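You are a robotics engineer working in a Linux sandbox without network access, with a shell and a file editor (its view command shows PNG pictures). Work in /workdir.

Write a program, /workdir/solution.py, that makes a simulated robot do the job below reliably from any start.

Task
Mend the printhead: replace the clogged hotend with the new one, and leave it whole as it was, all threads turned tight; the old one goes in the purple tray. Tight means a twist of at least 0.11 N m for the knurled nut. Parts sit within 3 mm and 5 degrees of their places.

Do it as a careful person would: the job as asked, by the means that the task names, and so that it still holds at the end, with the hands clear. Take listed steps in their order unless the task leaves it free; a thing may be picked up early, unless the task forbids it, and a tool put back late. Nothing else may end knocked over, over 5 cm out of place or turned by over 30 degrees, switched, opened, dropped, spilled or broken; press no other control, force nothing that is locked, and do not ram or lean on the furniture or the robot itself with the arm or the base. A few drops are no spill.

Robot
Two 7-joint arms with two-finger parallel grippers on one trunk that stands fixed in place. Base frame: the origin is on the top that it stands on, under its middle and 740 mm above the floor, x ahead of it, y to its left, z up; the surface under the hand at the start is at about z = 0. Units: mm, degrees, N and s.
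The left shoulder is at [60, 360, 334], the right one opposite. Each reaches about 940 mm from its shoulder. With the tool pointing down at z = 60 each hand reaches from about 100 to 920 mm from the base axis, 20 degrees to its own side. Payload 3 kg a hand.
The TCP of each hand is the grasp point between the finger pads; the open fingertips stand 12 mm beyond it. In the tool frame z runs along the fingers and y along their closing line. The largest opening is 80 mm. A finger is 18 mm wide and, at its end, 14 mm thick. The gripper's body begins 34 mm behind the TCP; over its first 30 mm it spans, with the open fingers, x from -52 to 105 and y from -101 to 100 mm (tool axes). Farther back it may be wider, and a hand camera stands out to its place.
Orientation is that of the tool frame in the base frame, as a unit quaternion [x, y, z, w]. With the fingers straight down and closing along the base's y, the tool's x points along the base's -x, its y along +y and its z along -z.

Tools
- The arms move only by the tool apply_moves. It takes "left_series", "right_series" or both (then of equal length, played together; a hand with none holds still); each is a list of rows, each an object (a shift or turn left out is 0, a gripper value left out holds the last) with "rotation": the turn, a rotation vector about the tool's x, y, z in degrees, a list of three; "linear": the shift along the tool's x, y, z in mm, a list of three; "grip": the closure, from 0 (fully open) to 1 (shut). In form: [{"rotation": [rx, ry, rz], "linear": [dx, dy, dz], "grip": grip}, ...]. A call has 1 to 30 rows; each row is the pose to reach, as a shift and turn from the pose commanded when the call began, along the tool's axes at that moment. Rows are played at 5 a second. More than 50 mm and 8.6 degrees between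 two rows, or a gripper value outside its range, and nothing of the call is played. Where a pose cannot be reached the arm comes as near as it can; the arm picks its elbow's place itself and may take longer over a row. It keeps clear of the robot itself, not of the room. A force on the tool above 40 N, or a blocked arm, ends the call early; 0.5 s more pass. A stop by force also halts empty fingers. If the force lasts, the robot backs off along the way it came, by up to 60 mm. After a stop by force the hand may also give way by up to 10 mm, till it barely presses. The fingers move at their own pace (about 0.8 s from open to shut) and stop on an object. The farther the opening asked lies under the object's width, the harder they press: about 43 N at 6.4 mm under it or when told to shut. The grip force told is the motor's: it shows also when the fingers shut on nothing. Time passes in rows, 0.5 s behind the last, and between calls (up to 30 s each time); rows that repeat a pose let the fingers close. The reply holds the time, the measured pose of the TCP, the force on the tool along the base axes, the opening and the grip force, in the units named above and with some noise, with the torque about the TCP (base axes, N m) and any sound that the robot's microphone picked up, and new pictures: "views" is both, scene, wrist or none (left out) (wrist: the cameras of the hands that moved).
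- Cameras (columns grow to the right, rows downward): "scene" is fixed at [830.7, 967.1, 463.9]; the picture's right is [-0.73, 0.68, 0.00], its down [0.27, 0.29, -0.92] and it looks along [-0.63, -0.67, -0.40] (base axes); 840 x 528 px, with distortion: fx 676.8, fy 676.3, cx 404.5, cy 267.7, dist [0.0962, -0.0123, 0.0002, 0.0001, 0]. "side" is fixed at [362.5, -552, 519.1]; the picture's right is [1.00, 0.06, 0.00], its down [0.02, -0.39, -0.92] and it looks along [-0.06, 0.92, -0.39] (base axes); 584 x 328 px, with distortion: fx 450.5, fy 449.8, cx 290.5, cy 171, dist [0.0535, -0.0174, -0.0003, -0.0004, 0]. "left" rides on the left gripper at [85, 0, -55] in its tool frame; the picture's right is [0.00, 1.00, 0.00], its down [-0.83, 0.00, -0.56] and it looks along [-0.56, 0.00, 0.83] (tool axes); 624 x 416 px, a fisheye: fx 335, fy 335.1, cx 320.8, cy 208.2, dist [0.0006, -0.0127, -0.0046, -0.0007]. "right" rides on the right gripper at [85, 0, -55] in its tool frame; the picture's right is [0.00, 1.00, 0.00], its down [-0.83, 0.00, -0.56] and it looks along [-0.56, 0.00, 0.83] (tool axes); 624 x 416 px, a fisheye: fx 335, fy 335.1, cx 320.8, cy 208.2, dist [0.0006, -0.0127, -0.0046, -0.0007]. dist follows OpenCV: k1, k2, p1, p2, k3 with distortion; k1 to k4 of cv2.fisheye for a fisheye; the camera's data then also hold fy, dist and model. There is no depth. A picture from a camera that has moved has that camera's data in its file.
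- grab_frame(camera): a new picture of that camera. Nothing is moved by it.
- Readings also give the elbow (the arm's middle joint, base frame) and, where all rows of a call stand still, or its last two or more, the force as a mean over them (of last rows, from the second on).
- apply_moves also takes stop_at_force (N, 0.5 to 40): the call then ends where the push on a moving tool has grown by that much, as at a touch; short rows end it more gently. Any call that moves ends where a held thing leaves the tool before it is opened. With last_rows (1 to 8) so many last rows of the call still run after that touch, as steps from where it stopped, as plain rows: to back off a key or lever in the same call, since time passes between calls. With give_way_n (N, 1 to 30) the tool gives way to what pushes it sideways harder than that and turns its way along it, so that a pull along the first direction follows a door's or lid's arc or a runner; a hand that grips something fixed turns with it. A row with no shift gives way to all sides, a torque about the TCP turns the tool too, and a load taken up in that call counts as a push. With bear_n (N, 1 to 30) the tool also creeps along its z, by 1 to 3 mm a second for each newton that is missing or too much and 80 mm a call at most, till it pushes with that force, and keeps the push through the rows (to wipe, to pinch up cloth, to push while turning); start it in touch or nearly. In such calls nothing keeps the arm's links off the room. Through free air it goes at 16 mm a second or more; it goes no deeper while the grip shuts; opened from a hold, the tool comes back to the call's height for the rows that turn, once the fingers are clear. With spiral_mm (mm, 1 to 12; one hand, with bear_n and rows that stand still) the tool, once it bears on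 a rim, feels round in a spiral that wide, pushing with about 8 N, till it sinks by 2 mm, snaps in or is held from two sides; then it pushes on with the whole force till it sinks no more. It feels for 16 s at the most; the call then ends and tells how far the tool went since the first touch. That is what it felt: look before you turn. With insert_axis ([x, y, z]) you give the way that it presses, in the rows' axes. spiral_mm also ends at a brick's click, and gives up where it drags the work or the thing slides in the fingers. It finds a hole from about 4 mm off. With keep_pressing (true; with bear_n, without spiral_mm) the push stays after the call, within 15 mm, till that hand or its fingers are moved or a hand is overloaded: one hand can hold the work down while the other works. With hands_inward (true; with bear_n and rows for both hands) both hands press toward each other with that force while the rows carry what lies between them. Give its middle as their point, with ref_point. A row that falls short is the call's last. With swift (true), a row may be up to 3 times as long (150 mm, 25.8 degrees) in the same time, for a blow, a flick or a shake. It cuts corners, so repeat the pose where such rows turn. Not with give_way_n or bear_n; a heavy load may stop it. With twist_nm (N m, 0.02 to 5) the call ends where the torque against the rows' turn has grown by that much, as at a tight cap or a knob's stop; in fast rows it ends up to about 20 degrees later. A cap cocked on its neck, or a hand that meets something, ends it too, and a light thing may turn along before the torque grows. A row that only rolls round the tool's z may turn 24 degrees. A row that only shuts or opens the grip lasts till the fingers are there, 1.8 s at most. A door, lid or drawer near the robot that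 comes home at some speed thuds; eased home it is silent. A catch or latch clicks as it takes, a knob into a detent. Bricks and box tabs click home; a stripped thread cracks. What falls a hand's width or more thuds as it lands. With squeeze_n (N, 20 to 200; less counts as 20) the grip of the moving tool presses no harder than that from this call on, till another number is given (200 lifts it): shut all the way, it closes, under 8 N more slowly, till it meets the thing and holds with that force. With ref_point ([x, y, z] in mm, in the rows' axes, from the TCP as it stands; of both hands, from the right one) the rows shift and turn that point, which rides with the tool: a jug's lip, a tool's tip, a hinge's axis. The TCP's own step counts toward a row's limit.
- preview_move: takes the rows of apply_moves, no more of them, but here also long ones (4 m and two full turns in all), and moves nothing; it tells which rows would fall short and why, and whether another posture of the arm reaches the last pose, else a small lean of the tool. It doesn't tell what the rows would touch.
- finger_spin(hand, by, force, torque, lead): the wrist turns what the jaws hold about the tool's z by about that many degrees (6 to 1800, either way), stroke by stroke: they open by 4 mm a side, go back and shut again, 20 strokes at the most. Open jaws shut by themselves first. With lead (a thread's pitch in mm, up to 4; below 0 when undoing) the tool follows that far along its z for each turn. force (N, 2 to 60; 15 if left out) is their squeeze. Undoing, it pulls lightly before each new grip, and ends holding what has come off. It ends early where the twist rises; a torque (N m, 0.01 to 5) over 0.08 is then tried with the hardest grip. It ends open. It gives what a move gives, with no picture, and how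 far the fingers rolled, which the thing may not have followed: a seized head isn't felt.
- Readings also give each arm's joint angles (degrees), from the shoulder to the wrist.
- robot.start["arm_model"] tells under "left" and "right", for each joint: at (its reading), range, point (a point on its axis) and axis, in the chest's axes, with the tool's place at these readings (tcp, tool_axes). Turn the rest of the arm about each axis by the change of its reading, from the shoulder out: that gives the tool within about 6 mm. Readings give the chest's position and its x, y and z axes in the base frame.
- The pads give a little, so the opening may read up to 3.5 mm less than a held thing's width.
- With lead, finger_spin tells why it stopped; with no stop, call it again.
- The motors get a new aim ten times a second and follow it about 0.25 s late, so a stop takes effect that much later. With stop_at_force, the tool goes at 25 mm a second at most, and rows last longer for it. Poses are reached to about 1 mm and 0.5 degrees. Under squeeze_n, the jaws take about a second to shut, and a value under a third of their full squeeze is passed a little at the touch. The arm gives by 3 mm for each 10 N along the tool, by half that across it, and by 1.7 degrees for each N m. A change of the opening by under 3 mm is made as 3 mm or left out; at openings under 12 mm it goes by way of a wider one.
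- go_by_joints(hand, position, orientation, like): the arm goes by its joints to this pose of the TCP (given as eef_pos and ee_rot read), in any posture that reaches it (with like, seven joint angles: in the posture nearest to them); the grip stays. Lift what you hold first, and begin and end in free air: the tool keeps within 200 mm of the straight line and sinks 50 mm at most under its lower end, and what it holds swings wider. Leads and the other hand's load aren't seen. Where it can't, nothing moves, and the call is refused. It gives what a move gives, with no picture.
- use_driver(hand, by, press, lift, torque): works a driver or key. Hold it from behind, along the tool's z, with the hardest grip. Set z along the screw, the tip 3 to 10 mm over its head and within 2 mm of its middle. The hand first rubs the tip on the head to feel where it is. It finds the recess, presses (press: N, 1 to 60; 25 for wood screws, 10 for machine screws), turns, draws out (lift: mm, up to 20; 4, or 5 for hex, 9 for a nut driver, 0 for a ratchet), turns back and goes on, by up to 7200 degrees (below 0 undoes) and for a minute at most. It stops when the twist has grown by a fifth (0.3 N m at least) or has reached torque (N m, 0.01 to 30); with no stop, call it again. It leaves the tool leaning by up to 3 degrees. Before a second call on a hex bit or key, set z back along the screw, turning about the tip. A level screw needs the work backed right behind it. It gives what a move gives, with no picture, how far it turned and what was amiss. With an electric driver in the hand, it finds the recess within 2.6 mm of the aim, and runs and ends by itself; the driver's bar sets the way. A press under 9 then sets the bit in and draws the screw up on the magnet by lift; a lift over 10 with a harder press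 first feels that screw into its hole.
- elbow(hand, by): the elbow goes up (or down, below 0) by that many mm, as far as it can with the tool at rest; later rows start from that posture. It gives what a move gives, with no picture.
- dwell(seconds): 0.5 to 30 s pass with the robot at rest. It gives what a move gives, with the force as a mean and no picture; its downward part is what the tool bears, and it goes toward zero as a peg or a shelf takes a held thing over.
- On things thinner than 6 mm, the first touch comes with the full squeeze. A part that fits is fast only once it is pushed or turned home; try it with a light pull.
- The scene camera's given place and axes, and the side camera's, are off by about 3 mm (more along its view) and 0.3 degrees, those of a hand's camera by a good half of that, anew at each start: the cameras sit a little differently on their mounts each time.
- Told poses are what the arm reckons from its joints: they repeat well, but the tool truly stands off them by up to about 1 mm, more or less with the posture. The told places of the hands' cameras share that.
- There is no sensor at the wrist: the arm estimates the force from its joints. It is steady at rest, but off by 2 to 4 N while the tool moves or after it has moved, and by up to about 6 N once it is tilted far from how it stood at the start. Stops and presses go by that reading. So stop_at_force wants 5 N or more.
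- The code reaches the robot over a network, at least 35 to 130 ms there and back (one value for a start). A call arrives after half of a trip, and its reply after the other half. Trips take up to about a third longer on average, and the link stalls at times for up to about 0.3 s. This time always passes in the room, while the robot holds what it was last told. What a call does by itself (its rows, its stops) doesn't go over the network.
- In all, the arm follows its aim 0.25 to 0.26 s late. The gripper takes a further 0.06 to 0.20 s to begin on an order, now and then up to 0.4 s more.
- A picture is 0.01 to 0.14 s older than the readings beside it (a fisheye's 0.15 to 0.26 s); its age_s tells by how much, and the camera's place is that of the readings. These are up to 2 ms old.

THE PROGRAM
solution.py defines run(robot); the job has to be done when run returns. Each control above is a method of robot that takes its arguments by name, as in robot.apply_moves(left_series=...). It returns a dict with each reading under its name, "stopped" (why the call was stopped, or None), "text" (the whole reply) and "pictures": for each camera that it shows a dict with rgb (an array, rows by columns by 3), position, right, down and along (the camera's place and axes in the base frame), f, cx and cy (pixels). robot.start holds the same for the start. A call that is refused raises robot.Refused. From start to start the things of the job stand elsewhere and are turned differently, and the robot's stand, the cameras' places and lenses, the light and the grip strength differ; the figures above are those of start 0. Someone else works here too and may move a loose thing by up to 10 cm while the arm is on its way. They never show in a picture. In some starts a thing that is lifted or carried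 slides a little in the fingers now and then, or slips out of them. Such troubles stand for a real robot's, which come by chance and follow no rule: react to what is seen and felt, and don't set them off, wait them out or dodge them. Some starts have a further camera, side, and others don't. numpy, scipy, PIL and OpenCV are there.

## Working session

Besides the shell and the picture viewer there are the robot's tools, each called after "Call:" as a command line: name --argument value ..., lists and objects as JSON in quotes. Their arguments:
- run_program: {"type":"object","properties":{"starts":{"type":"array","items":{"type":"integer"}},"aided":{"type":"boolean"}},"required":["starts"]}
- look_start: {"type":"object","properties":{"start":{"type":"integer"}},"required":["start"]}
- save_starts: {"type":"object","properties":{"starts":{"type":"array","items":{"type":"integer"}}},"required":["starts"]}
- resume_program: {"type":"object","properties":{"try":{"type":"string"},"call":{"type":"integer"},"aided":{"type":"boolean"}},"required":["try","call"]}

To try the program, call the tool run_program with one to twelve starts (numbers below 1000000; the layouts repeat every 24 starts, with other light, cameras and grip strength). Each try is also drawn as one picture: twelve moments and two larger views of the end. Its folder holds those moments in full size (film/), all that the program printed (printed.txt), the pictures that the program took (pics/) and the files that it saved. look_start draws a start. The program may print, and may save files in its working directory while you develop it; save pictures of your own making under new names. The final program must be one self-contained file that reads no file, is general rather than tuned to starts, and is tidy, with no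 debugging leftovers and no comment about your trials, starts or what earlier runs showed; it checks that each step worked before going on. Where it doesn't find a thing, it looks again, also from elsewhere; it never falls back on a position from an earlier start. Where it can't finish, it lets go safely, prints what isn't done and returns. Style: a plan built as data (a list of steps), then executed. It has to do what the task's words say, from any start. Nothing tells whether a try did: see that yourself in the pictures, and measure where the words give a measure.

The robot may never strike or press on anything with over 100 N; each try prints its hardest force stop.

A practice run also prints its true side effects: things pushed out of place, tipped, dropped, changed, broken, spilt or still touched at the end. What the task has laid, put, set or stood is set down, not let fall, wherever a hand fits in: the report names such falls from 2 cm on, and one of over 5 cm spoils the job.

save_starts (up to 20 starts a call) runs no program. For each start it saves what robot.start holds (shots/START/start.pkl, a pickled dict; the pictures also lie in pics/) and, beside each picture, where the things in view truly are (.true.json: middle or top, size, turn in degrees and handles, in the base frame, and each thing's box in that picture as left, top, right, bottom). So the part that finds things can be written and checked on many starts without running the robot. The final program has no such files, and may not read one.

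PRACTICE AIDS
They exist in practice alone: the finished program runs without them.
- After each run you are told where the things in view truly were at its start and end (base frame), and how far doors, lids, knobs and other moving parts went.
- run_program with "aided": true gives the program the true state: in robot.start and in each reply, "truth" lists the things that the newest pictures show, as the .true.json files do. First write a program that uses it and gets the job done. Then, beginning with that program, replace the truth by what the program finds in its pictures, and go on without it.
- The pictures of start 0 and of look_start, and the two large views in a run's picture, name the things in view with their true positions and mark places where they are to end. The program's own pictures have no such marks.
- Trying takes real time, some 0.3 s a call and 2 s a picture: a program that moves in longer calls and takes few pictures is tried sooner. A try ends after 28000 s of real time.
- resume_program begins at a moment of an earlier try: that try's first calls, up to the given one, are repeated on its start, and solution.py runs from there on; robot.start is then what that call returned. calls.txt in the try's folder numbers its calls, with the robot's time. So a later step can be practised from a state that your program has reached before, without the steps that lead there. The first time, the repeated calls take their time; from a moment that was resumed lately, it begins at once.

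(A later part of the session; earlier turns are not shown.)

```bash
cd /workdir; wc -l src/*; ls dev runs | head -120; cat dev/build.sh dev/all.sh dev/bg.sh
```

```text
   80 src/a_geometry.py
  109 src/b_shapes.py
  168 src/c_things.py
  249 src/d_vision.py
  103 src/e_kinematics.py
   83 src/f_room.py
  118 src/g_arm.py
  164 src/h_planner.py
  189 src/i_eyes.py
  329 src/j_job.py
  391 src/k_steps.py
 1983 total
dev:
all.sh
b1.py
b2.py
b3.py
base.py
bg.sh
build.sh
c1.py
c2.py
c3.py
c4.py
c5.py
c6.py
cal.py
cam.py
e1.py
e10.py
e2.py
e3.py
e4.py
e5.py
e6.py
e7.py
e8.py
e9.py
ed.py
fit0.py
g1.py
g2.py
harness.py
k1.py
k2.py
kin.py
l1.py
l2.py
l3.py
lay.py
lg.py
lib.py
m1.py
mk.sh
mock.py
mont.py
p1.py
p2.py
p3.py
p4.py
r1.py
r2.py
r3.py
r4.py
r5.py
rect.py
s1.py
s2.py
shots.py
t1.py
t2.py
t3.py
t4.py
v1.py
v2.py
v3.py
v4.py
v5.py
v6.py
v7.py
w1.py
w2.py
w3.py
w4.py
x1.py
x2.py
x3.py
x4.py
xb.py
y1.py
y2.py
y3.py
y4.py

runs:
003_start0
004_start4
005_start0
005_start1
005_start12
005_start16
005_start18
005_start2
005_start20
005_start3
005_start5
005_start6
005_start7
005_start8
006_start28
006_start4
006_start52
006_start76
007_start28
007_start4
007_start52
007_start76
008_start1
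008_start25
008_start49
008_start73
009_start100
009_start101
009_start102
009_start103
009_start104
009_start105
009_start106
009_start107
009_start96
009_start97
009_start98
#!/bin/bash
# build.sh            -> final program;  build.sh 'python settings' -> with harness
cd /workdir; cat src/[a-z]_*.py > solution.py
if [ -n "$1" ]; then cat dev/harness.py >> solution.py; printf '%s\n' "$1" >> solution.py; fi
python3 -c "import ast;ast.parse(open('/workdir/solution.py').read())" && wc -l solution.py
#!/bin/bash
# usage: all.sh "layouts A" "layouts B" [opts]
cd /workdir/dev; A=$1; B=$2; shift 2
export OMP_NUM_THREADS=1 OPENBLAS_NUM_THREADS=1
python3 -u mock.py $A "$@" > /tmp/a.txt 2>&1 &
python3 -u mock.py $B "$@" > /tmp/b.txt 2>&1; wait; cat /tmp/a.txt /tmp/b.txt
#!/bin/bash
# background mock on all layouts, one core
cd /workdir/dev; export OMP_NUM_THREADS=1 OPENBLAS_NUM_THREADS=1
out=$1; shift
nohup nice -n 15 python3 -u mock.py "$@" -v > /tmp/mk/$out.txt 2>&1 &
```

```bash
cd /workdir; cat src/a_geometry.py src/b_shapes.py src/c_things.py
```

```text
"""Replace the clogged hotend of a printhead and put the head together again.

Units are mm, degrees and N. A pose is a 4 x 4 matrix in the base frame. Each thing has its own
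frame, with the origin under its middle; on the head, +y points from the nozzle to the motor.
"""
import copy
import itertools
import re
from collections import namedtuple

import cv2
import numpy as np
from numpy.linalg import inv, norm
from scipy import ndimage
from scipy.spatial.transform import Rotation


class Trouble(Exception):
    """A step has not worked."""


# ------------------------------------------------------------------------------------ geometry

UP = np.array([0., 0., 1.])


def pose(x=0., y=0., z=0., rx=0., ry=0., rz=0.):
    """A shift and a rotation vector as a matrix."""
    matrix = np.eye(4)
    matrix[:3, :3] = Rotation.from_rotvec([rx, ry, rz], degrees=True).as_matrix()
    matrix[:3, 3] = x, y, z
    return matrix


def raised(matrix, by):
    return pose(z=by) @ matrix


def motion(start, end):
    """The shift and the rotation vector from one pose to another, in the axes of the first."""
    step = inv(start) @ end
    return np.r_[step[:3, 3], Rotation.from_matrix(step[:3, :3]).as_rotvec(degrees=True)]


def line(start, end, step):
    """Poses along the straight way, at most `step` mm and 8 degrees apart."""
    way = motion(start, end)
    count = int(max(norm(way[:3]) / step, norm(way[3:]) / 8)) + 1
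    return [start @ pose(*way * (k + 1) / count) for k in range(count)]


def carry(matrix, points):
    return np.asarray(points, float) @ matrix[:3, :3].T + matrix[:3, 3]


def unit(vectors):
    return vectors / (norm(vectors, axis=-1, keepdims=True) + 1e-12)


def dot(a, b):
    return (a * b).sum(-1)


def circle(degrees):
    return np.stack([np.cos(np.radians(degrees)), np.sin(np.radians(degrees))], -1)


def yaw_of(matrix):
    return np.degrees(np.arctan2(-matrix[0, 1], matrix[1, 1]))


def wrap(degrees, period=360.):
    return (degrees + period / 2) % period - period / 2


def level(matrix, z):
    """The pose with the same place and heading that stands upright at height `z`."""
    return pose(*matrix[:2, 3], z, rz=yaw_of(matrix))


# -------------------------------------------------------------------------------------- shapes

def beyond(a, b):
    """Signed distance from a square edge, given those from its two faces."""
    return np.sqrt(np.maximum(a, 0) ** 2 + np.maximum(b, 0) ** 2) + np.minimum(np.maximum(a, b), 0)


class Solid:
    """A prism with rounded corners, so a box or a cylinder, that stands on the z axis of `frame`.

    `edges` names those of its edges that show well in a picture: t(op), b(ottom) and s(ides).
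    """

    def __init__(self, colour, half_x, half_y, corner, bottom, top, frame, edges):
        self.colour, self.frame, self.edges = colour, frame, edges
        self.core, self.corner = np.array([half_x, half_y]) - corner, corner
        self.bottom, self.top = bottom, top
        outward = circle(np.arange(2.5, 360, 5))
        self.rim = np.sign(outward) * self.core + corner * outward

    def placed(self, frame):
        return Solid(self.colour, *(self.core + self.corner), self.corner, self.bottom, self.top,
                     frame @ self.frame, self.edges)

    def distance(self, points):
        """Signed distance of points from the surface."""
        x, y, z = np.moveaxis((points - self.frame[:3, 3]) @ self.frame[:3, :3], -1, 0)
        side = beyond(np.abs(x) - self.core[0], np.abs(y) - self.core[1]) - self.corner
        return beyond(side, np.maximum(self.bottom - z, z - self.top))

    def slabs(self):
        """Pairs of parallel planes, just under the surface: normal, low and high offset."""
        outward = circle(np.arange(0, 180, 22.5))
        reach = np.abs(outward) @ self.core + .98 * self.corner - .2
        normals = np.r_[np.c_[outward, 0 * reach], [UP]] @ self.frame[:3, :3].T
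        shift = normals @ self.frame[:3, 3]
        return np.c_[normals, np.r_[-reach, self.bottom + .2] + shift, np.r_[reach, self.top - .2] + shift]

    def end_edges(self):
        """Points on the two end faces' outlines, each with its direction."""
        loop = np.r_[self.rim, self.rim[:1]]
        run = np.r_[0, np.cumsum(norm(np.diff(loop, axis=0), axis=1))]
        count = 2 * int(np.clip(run[-1] / 5.5, 8, 32))
        at = (np.arange(count) + .25) / count * run[-1]
        points = np.c_[np.interp(at, run, loop[:, 0]), np.interp(at, run, loop[:, 1])]
        along = np.c_[unit(np.diff(loop, axis=0))[np.searchsorted(run, at) - 1], 0 * at]
        return [np.c_[carry(self.frame, np.c_[points, z + 0 * at]), along @ self.frame[:3, :3].T]
                for key, z in (('t', self.top), ('b', self.bottom)) if key in self.edges]

    def side_edges(self, eye):
        """Points on the two lines where the side wall ends as seen from `eye`."""
        eye = carry(inv(self.frame), eye)[:2]
        rays = self.rim - eye
        bearing = np.arctan2(rays @ [eye[1], -eye[0]], -rays @ eye)
        count = int(np.clip((self.top - self.bottom) / 3, 1, 8))
        heights = self.bottom + (np.arange(count) + .5) / count * (self.top - self.bottom)
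        points = [[*self.rim[k], z] for k in (bearing.argmin(), bearing.argmax()) for z in heights]
        return np.c_[carry(self.frame, points), np.tile(self.frame[:3, 2], (len(points), 1))]


def box(colour, half_x, y0, y1, bottom, top, x=0., corner=0., edges='tbs'):
    return Solid(colour, half_x, (y1 - y0) / 2, corner, bottom, top, pose(x, (y0 + y1) / 2), edges)


def post(colour, radius, bottom, top, x=0., y=0., edges='tbs'):
    return Solid(colour, radius, radius, radius, bottom, top, pose(x, y), edges)


def ring(radius, z, x=0., y=0., colour=None):
    """The rim of a hole or of a flat mark."""
    return post(colour, radius, z - .41, z, x, y, 't')


def barrel(colour, radius, y0, y1, edges='tbs'):
    """A cylinder on the axis of a hotend."""
    return Solid(colour, radius, radius, radius, y0, y1, pose(z=11, rx=-90), edges)


class Shape:
    """Solids that belong together, and further lines that are drawn on them."""

    def __init__(self, solids, lines=np.zeros((0, 6))):
        self.solids, self.lines = solids, lines
        self.slabs = np.array([solid.slabs() for solid in solids if solid.top - solid.bottom > .5])
        self.fixed_edges = np.vstack([lines] + [edge for solid in solids for edge in solid.end_edges()])

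    def placed(self, frame):
        lines = np.c_[carry(frame, self.lines[:, :3]), self.lines[:, 3:] @ frame[:3, :3].T]
        return Shape([solid.placed(frame) for solid in self.solids], lines)

    def joined(self, other):
        return Shape(self.solids + other.solids, np.r_[self.lines, other.lines])

    def distance(self, points):
        return np.min([solid.distance(points) for solid in self.solids if solid.top - solid.bottom > .5], 0)

    def hides(self, points, eye):
        normals = self.slabs[..., :3]
        start, slope = normals @ points.T, normals @ (eye - points).T + 1e-9
        low, high = (self.slabs[..., 3:4] - start) / slope, (self.slabs[..., 4:] - start) / slope
        enter, leave = np.minimum(low, high).max(1), np.maximum(low, high).min(1)
        return (np.maximum(enter, 0) < np.minimum(leave, 1)).any(0)

    def edges(self, eye):
        """The edge points that are seen from `eye`, each with its direction."""
        edges = np.vstack([self.fixed_edges] + [s.side_edges(eye) for s in self.solids if 's' in s.edges])
        return edges[~self.hides(edges[:, :3], eye)]


# -------------------------------------------------------------------------------------- things

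STUDS = ((-20, 20), (20, -20))
STUD_TOP = 101
PITCH = .7
THREAD = 4.3  # how far a nut rises till it is free
BLOCK_GRIP = 0, -23, 19  # on a hotend's heater block, which is 2 mm higher than wide
TRAY_FLOOR = 4


def polyline(corners, count):
    corners = np.array(corners, float)
    return np.array([[*(a + share * (b - a)), *unit(b - a)]
                     for a, b in zip(corners, corners[1:]) for share in (np.arange(count) + .5) / count])


def carriage_shape():
    solids = [box('dark', 57.7, -53.7, 101.7, 0, 13, corner=8.5, edges='tb'),
              box('green', 30.5, -32, 92, 24, 31, edges=''),
              box('green', 26, -32, -14, 31, 45, edges=''), box('green', 26, 14, 26, 31, 45, edges=''),
              box('pale', 21, 45, 87, 31, 66, corner=5.3, edges='t'), ring(8.87, 66, y=66), ring(5.5, 66, y=66)]
    solids += [ring(2.57, 67, x, 66 + y) for x in (-15.46, 15.46) for y in (-15.46, 15.46)]
    return Shape(solids + [post(None, 2, 45, STUD_TOP, x, y, '') for x, y in STUDS])


def plate_shape(colour, half, height, rings=(), lines=np.zeros((0, 6))):
    holes = [ring(2.28, height, x, y) for x in (-20, 20) for y in (-20, 20)]
    return Shape([box(colour, half, -half, half, 0, height, corner=3.1), *holes, *rings], lines)


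def honeycomb():
    cells = [8.59 * np.array([a + b / 2, .866 * b]) for a in range(-2, 3) for b in range(-2, 3) if abs(a + b) < 3]
    return np.array([[*(cell + 3.25 * n), 7.9, -n[1], n[0], 0] for cell in cells for n in circle(np.arange(0, 360, 60))])


def bridge_shape(colour, front, gap, arch, horns=()):
    """A bar on two legs, with a hole through each leg."""
    solids = [box(colour, 26, front, 6, arch, 13.7, edges='ts'), ring(2.39, 13.7, -20), ring(2.39, 13.7, 20)]
    solids += [box(colour, (26 - gap) / 2, front, 6, 0, arch, x=side * (26 + gap) / 2, edges='bs') for side in (-1, 1)]
    lines = [polyline([(-gap, y, arch), (gap, y, arch)], 6) for y in (front, 6)]
    lines += [polyline([(side * x, y, 10.8) for x, y in horns], 2) for side in (-1, 1) if horns]
    return Shape(solids, np.vstack(lines))


def hotend_shape(colour):
    return Shape([box(colour, 9.3, -27.5, -16.3, 1, 21.6, corner=.8), barrel('steel', 10.7, -12.2, 12.85),
                  barrel('steel', 7.75, 14, 17.8, 'ts'), barrel('steel', 5, 17.8, 23.8, ''),
                  barrel('steel', 7.8, 23.8, 27.8)])


# A way in which a thing can lie. `bulk` encloses it, `period` is the turn after which it looks the
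# same, and `grips` are where the fingers can close on it: (turn about z, y of the middle, width).
Side = namedtuple('Side', 'shape bulk period grips', defaults=((),))


def tumbling(upright, spin=0.):
    """The sides that a thing lies on as it is tipped over its x axis: upright, on edge and upside down."""
    solid, sides = upright.bulk.solids[0], [upright]
    middle = carry(solid.frame, [0, 0, solid.top / 2])
    for angle, period in ((90, 360), (180, upright.period)):
        turn = pose(rx=angle) @ pose(rz=spin)
        x, y, z = np.abs(turn[:3, :3] @ [*solid.core + solid.corner, solid.top / 2])
        sides.append(Side(upright.shape.placed(raised(turn @ pose(*-middle), z)),
                          Shape([box(None, x, -y, y, 0, 2 * z)]), period, [(0, 0, 2 * x)]))
    return sides


class Thing:
    """A thing of the job, and where it is known to be: on the table, on the head or in a hand.

    The first of its `sides` is the upright one; a quarter turn in a side's last grip leads to the one before.
    `seat` is its pose on the head, and `grip_height` that of the TCP when it is held for the work there.
    """

    def __init__(self, name, sides, seat=None, grip_height=14.):
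        self.name, self.sides, self.upright, self.seat, self.grip_height = name, sides, sides[0], seat, grip_height
        self.holder = self.offset = None
        self.lost, self.fallen = True, False
        self.lay(self.upright)
        self.radius = max(norm(carry(s.frame, np.c_[s.rim, 0 * s.rim[:, 0]]), axis=1).max() for s in self.bulk.solids)

    def lay(self, side):
        self.side, (self.shape, self.bulk, self.period, self.grips) = side, side
        self.width, self.height = side.grips[0][2] if side.grips else 0, side.bulk.solids[0].top

    @property
    def place(self):
        return self.holder.place @ self.offset if self.holder else self.offset

    def put(self, place, holder=None):
        self.holder, self.offset, self.lost = holder, inv(holder.place) @ place if holder else place, False

    def lose(self):
        """Take note that the thing has to be looked for, round the place where it was."""
        self.put(level(self.place, 0))
        self.lost, self.fallen = True, len(self.sides) > 1

    def grasp(self, turn=0., y=0., lean=0., tilt=0.):
        """A deep grasp on the table, in the thing's frame; at turn 0 the camera is on its +y side.

        The hand leans about the fingers' closing line, away from the camera, and tilts along it.
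        """
        tool = pose(0, y, self.height / 2, rz=turn - 90) @ pose(rx=tilt) @ pose(ry=180 + lean) @ pose(z=-5)
        tips = carry(tool, [(x, side * (self.width / 2 + 16), 12) for x in (-9, 9) for side in (-1, 1)])
        return raised(tool, max(1.5 - tips[:, 2].min(), 0))

    def square_grasp(self, turn):
        """The upright grasp that also serves on the head."""
        return pose(0, self.grips[0][1], self.grip_height, rz=turn - 90) @ pose(ry=180)

    def distance(self, points):
        return self.bulk.distance(carry(inv(self.place), points))


def carriage():
    bulk = [box(None, 58, -54, 102, 0, 13), box(None, 31, -45, 92, 0, 67), box(None, 29, -29, 29, 0, 104)]
    return Thing('carriage', [Side(carriage_shape(), Shape(bulk), 360, [(0, 68, 42)])], grip_height=62)


def tray():
    solids = [box('purple', 70, -55, 55, 26.59, 27, corner=12, edges='t')]
    for side in (-1, 1):
        solids += [box(None, 2, -47, 47, 0, 27, x=68 * side, edges=''),
                   box(None, 62, 53 * side - 2, 53 * side + 2, 0, 27, edges='')]
    return Thing('tray', [Side(Shape(solids), Shape([box(None, 70, -55, 55, 0, 28, corner=12)]), 180)])


def hotend(name, colour):
    grips = [(0, 0, 22), (0, 8, 22), BLOCK_GRIP, (90, -3.5, 63)]
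    upright = Side(hotend_shape(colour), Shape([box(None, 11, -35, 28, 0, 22)]), 360, grips)
    rolled = upright._replace(shape=upright.shape.placed(pose(z=11, ry=90) @ pose(z=-11)))
    return Thing(name, [upright, rolled], pose(0, .4, 34), 21.5)


def clamp():
    upright = Side(bridge_shape('blue', -6, 9, 8.25), Shape([box(None, 26, -6, 6, 0, 14)]), 180,
                   [(0, 0, 52), (90, 0, 12)])
    return Thing('clamp', tumbling(upright), pose(0, 20, 45), 17.5)


def duct():
    shape = bridge_shape('orange', -16, 11.7, 11.6, ((25.5, -16), (15.7, -23.8), (7.3, -23.8), (11.7, -16)))
    upright = Side(shape, Shape([box(None, 26, -24, 6, 0, 14)]), 360, [(0, -3, 52)])
    return Thing('duct', tumbling(upright, 180), pose(0, -20, 45), 17.5)


def plate(name, shape, half, height, period, seat):
    grips = [(turn, 0, 2 * half) for turn in (0, 90)]
    upright = Side(shape, Shape([box(None, half, -half, half, 0, height)]), period, grips)
    return Thing(name, tumbling(upright), pose(z=seat))


def knurled_nut(name, stud):
    shape = Shape([post('brass', 8.65, 3, 11.85), post('brass', 5, 0, 3, edges='b'), ring(2.15, 11.85), ring(2.15, 0)])
    return Thing(name, tumbling(Side(shape, Shape([post(None, 9, 0, 12)]), 0, [(0, 0, 18)])), pose(*stud, 92))


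def make_things():
    shroud = plate_shape('green', 26.45, 9.5, [ring(19, 9.5, colour='wood')])
    fan = plate_shape('black', 24.85, 14.65, [ring(23.5, 14.65), ring(9.1, 14.6, colour='brass')])
    grille = plate_shape('pale', 25, 7.9, lines=honeycomb())
    things = [carriage(), tray(), hotend('new hotend', 'red'), hotend('old hotend', 'black'), clamp(), duct(),
              plate('shroud', shroud, 26.5, 10, 90, 59), plate('fan', fan, 25, 15, 90, 69),
              plate('grille', grille, 25, 8, 180, 84),
              knurled_nut('rear nut', STUDS[0]), knurled_nut('front nut', STUDS[1])]
    return {thing.name: thing for thing in things}
```

```bash
cd /workdir; cat src/d_vision.py src/i_eyes.py
```

```text
# -------------------------------------------------------------------------------------- vision

CAMERA = pose(85, 0, -55, rz=90) @ pose(rx=-34.2)
FINGER_LINE = .69  # below this share of its height, a picture shows the hand itself

# Log red over green, log green over blue and log brightness, each less that of the wooden top:
# the usual value and its spread.
COLOURS = {
    'wood': ((0, -.01, -.1), (.045, .08, .5)),
    'pale': ((-.12, -.18, -.1), (.05, .06, .5)),
    'steel': ((-.15, -.29, -.5), (.06, .08, .45)),
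    'dark': ((-.18, -.32, -1.2), (.07, .09, .45)),
    'black': ((-.14, -.28, -1.85), (.09, .12, .55)),
    'green': ((-.26, -.14, -.85), (.08, .1, .5)),
    'brass': ((.09, .6, -.5), (.1, .22, .65)),
    'blue': ((-.57, -.87, -.6), (.17, .22, .6)),
    'orange': ((.5, .5, -.5), (.16, .24, .6)),
    'red': ((.76, -.05, -.75), (.2, .17, .6)),
    'purple': ((.28, -1.1, -.6), (.19, .3, .6)),
}


def gripper(opening):
    """Fingers and palm in the tool frame."""
    solids = [box(None, 24, -103, 103, -100, -33)]
    for side in (-1, 1):
        for half_x, inner, outer, back, front in ((11, 1.5, 17, -9, 14), (13, 2, 32, -40, -8)):
            solids.append(box(None, half_x, *sorted(side * (opening / 2 + np.array([inner, outer]))), back, front))
    return Shape(solids)


class View:
    """One picture of a hand camera, with the pose of the tool that took it."""

    def __init__(self, picture, tcp, opening, mount):
        self.picture, self.mount = picture, mount
        self.tool = pose(*tcp)
        self.tool[:3, :3] = np.array([picture['right'], picture['down'], picture['along']]).T @ CAMERA[:3, :3].T
        self.image = cv2.GaussianBlur(picture['rgb'].astype(np.float32), (0, 0), .6)
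        self.blinds = [(gripper(opening), self.tool)]
        self.clear = np.ones(self.image.shape[:2], np.float32)
        self.clear[int(FINGER_LINE * len(self.clear)):] = 0
        logs = np.log(cv2.GaussianBlur(self.image, (0, 0), .8) + 8)
        self.tones = np.dstack([logs[..., 0] - logs[..., 1], logs[..., 1] - logs[..., 2], logs.mean(2)])
        some = self.tones[::3, ::3].reshape(-1, 3)
        wood = some[((some > (.07, .2, 4.5)) & (some < (.27, .46, 6))).all(1)]
        self.tones -= np.median(wood, axis=0) if len(wood) > .02 * len(some) else (.15, .32, 4.9)

    @property
    def eye(self):
        return (self.tool @ self.mount)[:3, 3]

    def project(self, points, correction=np.eye(4)):
        local = carry(inv(self.tool @ self.mount @ correction), points)
        radius = np.hypot(local[..., 0], local[..., 1]) + 1e-9
        angle = np.minimum(np.arctan2(radius, local[..., 2]), 1.3)
        bent = angle * np.polyval([*self.picture['dist'][::-1], 1], angle * angle) / radius
        p = self.picture
        return local[..., :2] * bent[..., None] * [p['f'], p['fy']] + [p['cx'], p['cy']]

    def shows(self, points):
        pixels = self.project(points)
        seen = ((pixels > 5) & (pixels < np.array(self.image.shape[1::-1]) - 6)).all(-1)
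        for shape, place in self.blinds:
            seen &= ~shape.hides(carry(inv(place), points), carry(inv(place), self.eye))
        return seen

    def silhouette(self, solids):
        mask = np.zeros(self.image.shape[:2], np.uint8)
        for solid in solids:
            heights = np.linspace(solid.bottom, solid.top, 6)
            outline = carry(solid.frame, [(*point, z) for point in solid.rim[::4] for z in heights])
            outline = outline[carry(inv(self.tool @ self.mount), outline)[:, 2] > 30]
            if len(outline):
                cv2.fillConvexPoly(mask, cv2.convexHull(self.project(outline).astype(np.int32)), 1)
        return mask

    def without(self, solids):
        """The same view, with no colours where these solids show."""
        view = copy.copy(self)
        view.clear = self.clear * (1 - self.silhouette(solids))
        return view

    def likeness(self, colour):
        usual, spread = np.array(COLOURS[colour], np.float32)
        return np.exp(-.35 * (((self.tones - usual) / spread) ** 2).sum(2))

    def spread_out(self, image, grid):
        """The image's values where a grid of points shows in it, and how well each point is seen."""
        columns, rows = np.moveaxis(self.project(grid).astype(np.float32), -1, 0)
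        values, seen = (cv2.remap(layer, columns, rows, cv2.INTER_LINEAR) for layer in (image, self.clear))
        rays = self.eye - grid
        return values, seen * np.maximum(rays[..., 2], 0) ** 2 / dot(rays, rays) ** 2

    def contrast(self, pixels, normals, offsets):
        """How fast the colour changes along each normal, at offsets half a pixel apart."""
        steps = np.r_[offsets[0] - .5, offsets, offsets[-1] + .5]
        profile = 0
        for aside in (-.7, 0, .7):
            at = (pixels + aside * normals[:, ::-1] * [1, -1])[:, None] + steps[:, None] * normals[:, None]
            at = at.astype(np.float32)
            profile = profile + cv2.remap(self.image, at[..., 0], at[..., 1], cv2.INTER_CUBIC) / 3
        return norm(profile[:, 2:] - profile[:, :-2], axis=2)


def sight(view, shape, place, free):
    """Where the shape's edges should show, their normals, and how they move with each unknown."""
    edges = shape.edges(carry(inv(place), view.eye))
    edges = edges[view.shows(carry(place, edges[:, :3]))]
    points = carry(place, edges[:, :3])
    pixels = view.project(points)
    normals = unit(view.project(carry(place, edges[:, :3] + .2 * edges[:, 3:])) - pixels)[:, ::-1] * [1, -1]
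    slopes = []
    for k in free:
        nudge = pose(*np.eye(6)[k % 6] * .01)
        moved = view.project(carry(place @ nudge, edges[:, :3])) if k < 6 else view.project(points, nudge)
        slopes.append(dot(moved - pixels, normals) / .01)
    return pixels, normals, np.array(slopes).T


def snap(views, shape, guess, spans):
    """The pose within `spans` of the guess at which most edges meet a contrast, and its score."""
    free = np.flatnonzero(spans)
    total, count, trials = 0, 0, None
    for view in views:
        pixels, normals, slopes = sight(view, shape, guess, free)
        if len(pixels) < 10:
            continue
        if trials is None:
            travel = np.percentile(np.abs(slopes), 80, axis=0) * np.array(spans)[free]
            trials = np.array(list(itertools.product(*(
                np.linspace(-span, span, 2 * int(np.clip(far / 1.3, 1, 11)) + 1)
                for span, far in zip(np.array(spans)[free], travel)))), np.float32)
        reach = int(np.abs(slopes).max(0) @ np.array(spans)[free]) + 6
        contrast = np.sqrt(view.contrast(pixels, normals, np.arange(-reach, reach + .1, .5)))
        ridge = ndimage.gaussian_filter1d(contrast, 1) - ndimage.gaussian_filter1d(contrast, 7)
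        index = np.rint(2 * (trials @ slopes.T.astype(np.float32) + reach)).astype(int)
        total = total + np.minimum(ridge, 1.5)[np.arange(len(pixels)), index].sum(1)
        count += len(pixels)
    if not count:
        return guess, 0.
    step = np.zeros(6)
    step[free] = trials[total.argmax()]
    return guess @ pose(*step), total.max() / count


def fit(views, shape, guess, slack):
    """Lay the shape's edges on those in the pictures; returns the pose and the share that agrees.

    `slack` is how far each of the pose's six numbers may be off the guess; with six more numbers,
    the camera's place on its mount is found as well.
    """
    slack = np.array(slack, float)
    free = np.flatnonzero(slack)
    place, moved, share = guess, np.zeros(len(free)), 0.
    for reach in (3.5, 2.5, 2, 1.5, 1.5):
        offsets = np.arange(-reach - .5, reach + .6, .5)
        slopes, misses, strengths = [], [], []
        for view in views:
            pixels, normals, slope = sight(view, shape, place, free)
            if len(pixels) < 10:
                continue
            contrast = view.contrast(pixels, normals, offsets)
            before, middle, after = contrast[:, :-2], contrast[:, 1:-1], contrast[:, 2:]
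            peaks = (middle >= before) * (middle > after) * middle
            best = np.arange(len(pixels)), (peaks * np.exp(-.8 * (offsets[1:-1] / reach) ** 2)).argmax(1)
            bend = np.minimum((before - 2 * middle + after)[best], -1e-6)
            slopes.append(slope)
            misses.append(offsets[1:-1][best[1]] + np.clip(.25 * (before - after)[best] / bend, -.25, .25))
            strengths.append(np.clip((peaks[best] - 3) / 10, 0, 1))
        if not slopes:
            return guess, 0.
        slope, miss, strength = np.vstack(slopes), np.hstack(misses), np.hstack(strengths)
        change, prior = np.zeros(len(free)), slack[free] ** -2
        for _ in range(8):
            weight = 4 * strength / (1 + (4 * (miss - slope @ change) / reach) ** 2) ** 2
            change = np.linalg.solve(np.diag(prior) + slope.T @ (slope * weight[:, None]),
                                     slope.T @ (weight * miss) - prior * moved)
        moved += change
        step = np.zeros(12)
        step[free] = change
        place = place @ pose(*step[:6])
        for view in views:
            view.mount = view.mount @ pose(*step[6:])
        share = ((np.abs(miss - slope @ change) < .7) & (strength > .15)).mean()
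    return place, share


def ground(low, high, step, z=0.):
    """A level grid of points."""
    x, y = np.meshgrid(np.arange(low[0], high[0], step), np.arange(low[1], high[1], step), indexing='ij')
    return np.dstack([x, y, np.full(x.shape, z)])


def colour_marks(shape, on_table):
    """Points on top of a shape, and on the table round it, grouped by their colour and height."""
    corners = np.vstack([carry(s.frame, np.c_[s.rim, np.full(len(s.rim), z)])
                         for s in shape.solids for z in (s.bottom, s.top)])
    low, high = corners.min(0), corners.max(0)
    step = np.sqrt(np.prod((high - low)[:2])) / 9
    points = ground(low + step / 2, high, step).reshape(-1, 3)
    owners = [None] * len(points)
    for solid in shape.solids:
        middle = carry(solid.frame, [0, 0, (solid.top + solid.bottom) / 2])
        top = middle[2] + (solid.top - solid.bottom) / 2 * abs(solid.frame[2, 2])
        for k in np.flatnonzero(solid.distance(points + middle * UP) < 0):
            if solid.colour and (owners[k] is None or top >= owners[k][1] - .5):
                owners[k] = solid.colour, round(top)
    marks = {owner: points[[o == owner for o in owners], :2] for owner in set(owners) if owner}
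    if on_table:
        outward = np.clip(1.4 * circle(np.arange(0, 360, 15)), -1, 1)
        marks['wood', 4] = (low + high)[:2] / 2 + outward * ((high - low)[:2] / 2 + 9)
    return marks


def colour_scores(views, side, middle, span, step, floor=0.):
    """How well a thing's colours show round a point: the places, the headings, and a score for each pair."""
    low, high = middle[:2] - span, middle[:2] + span
    marks = colour_marks(side.shape, floor == 0)
    rim = int(max(norm(points, axis=1).max() for points in marks.values()) / step) + 2
    maps = {}
    for colour in {colour for colour, _ in marks}:
        layers = [view.likeness(colour) for view in views]
        for height in (height for other, height in marks if other == colour):
            grid = ground(low - rim * step, high + rim * step, step, floor + height)
            values, weights = np.array([v.spread_out(layer, grid) for v, layer in zip(views, layers)]).swapaxes(0, 1)
            maps[colour, height] = ((values * weights).sum(0) / (weights.sum(0) + 1e-9)).astype(np.float32)
    rows, columns = grid.shape[0] - 2 * rim, grid.shape[1] - 2 * rim
    yaws, scores = np.arange(0, max(side.period, 1), 10), []
    for yaw in yaws:
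        logs = []
        for key, points in marks.items():
            cells = rim + np.rint(points @ pose(rz=yaw)[:2, :2].T / step).astype(int)
            logs.append(np.log(sum(maps[key][i:i + rows, j:j + columns] for i, j in cells) / len(cells) + .03))
        scores.append(np.exp(np.average(logs, axis=0, weights=[len(points) ** .5 for points in marks.values()])))
    return grid[rim:-rim, rim:-rim], yaws, np.array(scores)


def search(views, side, middle, span, step, floor=0.):
    """The likeliest places of a thing at the height `floor`, by its colours: (score, pose), best first."""
    places, yaws, scores = colour_scores(views, side, middle, span, step, floor)
    scores, turns, found = scores.max(0), scores.argmax(0), []
    for _ in range(3):
        best = np.unravel_index(scores.argmax(), scores.shape)
        found.append((scores[best], pose(*places[best][:2], floor, rz=yaws[turns[best]])))
        scores[norm(places - places[best], axis=2) < 40] = 0
    return found


# ------------------------------------------------------------------------------ finding things

RECOGNISED = .36  # the least agreement between a shape's edges and a picture
COLOURED, PLAIN = .33, .45  # the least agreement with a thing's colours, and one that leaves little doubt


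class Eyes:
    """Keeps what is known about the things' places in line with the pictures."""

    def __init__(self, things):
        self.things, self.head, self.tray = list(things.values()), things['carriage'], things['tray']
        self.table, self.false_leads = 0., []

    def whole(self, thing):
        """A thing's shape, with all that sits on it."""
        shape = thing.shape
        for part in self.things:
            if part.holder is thing:
                shape = shape.joined(part.shape.placed(part.offset))
        return shape

    def match(self, view, thing, guess, spans, slack, shape=None):
        """Lay a thing on a picture, within `spans` of a guess: (how well it agrees, its pose)."""
        hand = view.blinds
        view.blinds = hand + [(other.shape, other.place) for other in self.things
                              if other not in (thing, thing.holder) and not other.lost
                              and not (shape and other.holder is thing) and norm((other.place - guess)[:2, 3]) < 200]
        turnable = np.array([1, 1, 1, 1, 1, thing.period > 0])
        place, score = snap([view], shape or thing.shape, guess, turnable * spans)
        place, share = fit([view], shape or thing.shape, place, turnable * slack)
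        view.blinds = hand
        return min(score, share), place

    def floor(self, thing):
        """The height at which a thing lies flat where it is."""
        in_tray = thing.seat is not None and self.tray.distance(thing.place[:3, 3] * [1, 1, 0] + 14 * UP) < -7
        return self.table + TRAY_FLOOR * in_tray

    def landings(self, views, thing, middle, span, step):
        """Where a fallen thing may lie, as (score, pose): between the other things, in the tray or on the head."""
        others = [other for other in self.things if other is not thing and not other.lost]
        between = [view.without([solid.placed(other.place) for other in others for solid in other.shape.solids]
                                + stand().solids) for view in views]
        found = [lead for side in thing.sides for lead in search(between, side, middle, span, step)]
        for bed, floors in ((self.tray, [TRAY_FLOOR]), (self.head, range(13, int(thing.seat[2, 3]) + 35, 11))):
            found += [(score, place) for side in thing.sides for floor in floors
                      for score, place in search(views, side, bed.place[:3, 3], 105, step, floor)
                      if bed.distance(place[:3, 3] * [1, 1, 0] + 6 * UP) < 0]
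        if self.head.distance(middle * [1, 1, 0] + 6 * UP) < 0:
            found.append((PLAIN, self.head.place @ thing.seat))
        return found

    def sightings(self, views, thing, middle, span, least=COLOURED):
        """Places within `span` of a point where a thing's colours show, the likeliest first."""
        step = np.clip(max(thing.radius / 12, span / 200), 2, 6)
        if thing.lost and thing.fallen:
            found = self.landings(views, thing, middle, span, step)
        else:
            taken = [other for other in self.things if other is not thing and not (other.holder or other.lost)]
            found = [(score, place) for score, place
                     in search(views, thing.side._replace(shape=self.whole(thing)), middle, span, step)
                     if all(other.distance(place[:3, 3] + 5 * UP) > 3 for other in taken)]
        return [raised(place, self.table) for score, place in sorted(found, key=lambda lead: -lead[0]) if score >= least
                and sum(lead is thing and norm((there - place)[:2, 3]) < 15 for lead, there in self.false_leads) < 2]

    def spot(self, views, thing, middle, span, least=COLOURED):
        """Find a thing roughly, from afar; tells whether it was seen."""
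        places = self.sightings(views, thing, middle, span, least)
        if places:
            thing.put(places[0])
        return bool(places)

    def miss(self, thing, words):
        """Give up the place where a thing was thought to be; returns the trouble to raise."""
        self.false_leads.append((thing, thing.place))
        thing.lose()
        return Trouble(words)

    def locate(self, view, thing, doubt):
        """Find a thing exactly, on the table right below; `doubt` is how far the camera may be off in height.

        Returns the pose at which it appears, which is above or under the table by the camera's error.
        """
        def best(guesses):
            trials = [self.match(view, thing, raised(guess, z), (5, 5, 0, 0, 0, 8), (2, 2, doubt, 0, 0, 2), shape)
                      for guess in guesses for z in ((0, -3, 3, -6, 6) if doubt > 1 else (0,))]
            return max([(quality, place), *trials], key=lambda pair: pair[0])

        shape, floor = self.whole(thing), self.floor(thing)
        known = level(thing.place, floor)
        quality, place = 0, known
        quality, place = best([known])
        if quality < .7:
            turns = (0, 90) if thing.period == 180 else (0,)
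            sighted = self.sightings([view], thing, known[:3, 3], 150)
            quality, place = best(there @ pose(rz=turn) for there in sighted for turn in turns)
        if quality < .5:
            quality, place = best(pose(*8 * way) @ known for way in circle(np.arange(0, 360, 60)))
        if quality < .7:
            quality, place = best([level(place, floor)])
        if quality < RECOGNISED:
            raise self.miss(thing, f'the {thing.name} is not where it was')
        turn = wrap(yaw_of(place) - yaw_of(known), thing.period) if thing.period else 0
        along = (view.tool @ view.mount)[:3, 2]
        thing.put(pose(*place[:3, 3] + (floor - place[2, 3]) / along[2] * along, rz=yaw_of(known) + turn))
        return place

    def identify(self, view, thing, doubt):
        """See on which side a fallen thing lies; tells whether it lies flat, or else in its seat on the head."""
        middle, floor, trials = thing.place[:3, 3], self.floor(thing), []
        if norm((self.head.place @ thing.seat)[:2, 3] - middle[:2]) < 40:
            thing.lay(thing.upright)
            if self.follow_part(view, thing, 1.3 * RECOGNISED):
                return True
        for side in thing.sides:
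            thing.lay(side)
            places, yaws, scores = colour_scores([view], side, middle, 36, 2, floor - self.table)
            for yaw, layer in zip(yaws, scores):
                guess = pose(*places.reshape(-1, 3)[layer.argmax(), :2], floor, rz=yaw)
                trials.append((*self.match(view, thing, guess, (6, 6, 0, 0, 0, 6), (2, 2, doubt, 0, 0, 2)), side))
        quality, place, side = max(trials, key=lambda trial: trial[0])
        thing.lay(side)
        if quality > 1.2 * RECOGNISED:
            thing.put(level(place, floor))
        return quality > 1.2 * RECOGNISED

    def estimate(self, views, thing):
        """Find a fallen thing that is propped up on something, by its colours as seen from several sides."""
        trials = [(*search(views, side, thing.place[:3, 3], 36, 2, floor)[0], side)
                  for side in thing.sides for floor in range(1, int(thing.seat[2, 3]) + 40, 4)]
        score, place, side = max(trials, key=lambda trial: trial[0])
        if score < PLAIN:
            raise self.miss(thing, f'the {thing.name} is not where it seemed to be')
        thing.lay(side)
        thing.put(raised(place, self.table))

    def follow_head(self, view):
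        """Take note of the small shifts that the head makes when it is worked on."""
        before = self.head.place
        quality, place = self.match(view, self.head, before, (3, 3, 0, 0, 0, 2), (1.5, 1.5, 0, 0, 0, 1.5))
        if quality > 1.4 * RECOGNISED:
            self.head.put(place)
        else:
            self.locate(view, self.head, 0)
        if np.abs(motion(before, self.head.place)).max() > 8:
            raise Trouble('the head has moved')

    def follow_load(self, view, thing):
        """Measure how a thing sits in the fingers; tells whether it sits well enough to go on the head."""
        if thing.period:
            near = self.match(view, thing, thing.place, (0, 3, 3, 0, 0, 0), (.5, 2, 2, 2, 0, 1))
            wide = self.match(view, thing, thing.place, (0, 8, 8, 16, 0, 0), (.5, 2, 2, 3, 0, 1))
            quality, place = wide if wide[0] > near[0] + .15 else near
        else:
            quality, place = self.match(view, thing, thing.place, (0, 6, 0, 0, 0, 0), (.5, 1, .2, 0, 0, 0))
        if quality < .8 * RECOGNISED:
            return False
        thing.put(place, thing.holder)
        x, _, z = thing.offset[:3, 3]
        upright = thing.offset[2, 2] < -np.cos(np.radians(3))
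        return upright and abs(z - thing.grip_height) < 4 and (thing.period or abs(x) < 1.8)

    def follow_part(self, view, thing, least=RECOGNISED):
        """Measure how a part sits on the head; tells whether it was seen there."""
        if 'hotend' in thing.name:
            spans, slack = (1.5, 4, 6, 0, 0, 0), (1, 2, 1.5, 2, 0, 2)
        else:
            spans, slack = (0, 0, 8, 0, 0, 0), np.array([.5, .5, 2, 1, 1, .5]) * [1, 1, 1, *[thing.period > 0] * 3]
        quality, place = self.match(view, thing, self.head.place @ raised(thing.seat, 3), spans, slack)
        if quality > least:
            thing.put(place, self.head)
        return quality > least

    def calibrate(self, arm, views, places):
        """From views of the head at several rolls, and where each put it: the camera's place, and the head's."""
        known = np.vstack([np.c_[np.eye(3), -(view.tool @ view.mount)[:3, :3]] / .3 for view in views])
        seen = np.hstack([place[:3, 3] for place in places]) / .3
        prior = np.diag([0, 0, 1 / .7, 1 / 2, 1 / 2, 1 / 3.5])
        head, shift = np.linalg.lstsq(np.r_[known, prior], np.r_[seen, np.zeros(6)], rcond=None)[0].reshape(2, 3)
        for view in views:
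            view.mount = view.mount @ pose(*shift)
        slack = 2, 2, .6, 0, 0, 2, 1.5, 1.5, 2, .2, .2, .2
        place, share = fit(views, self.whole(self.head), pose(*head, rz=yaw_of(places[0])), slack)
        if share < 1.4 * RECOGNISED:
            raise Trouble('the views of the head do not agree')
        self.head.put(place)
        arm.mount, arm.doubt, self.table = views[0].mount, .5, place[2, 3]
```

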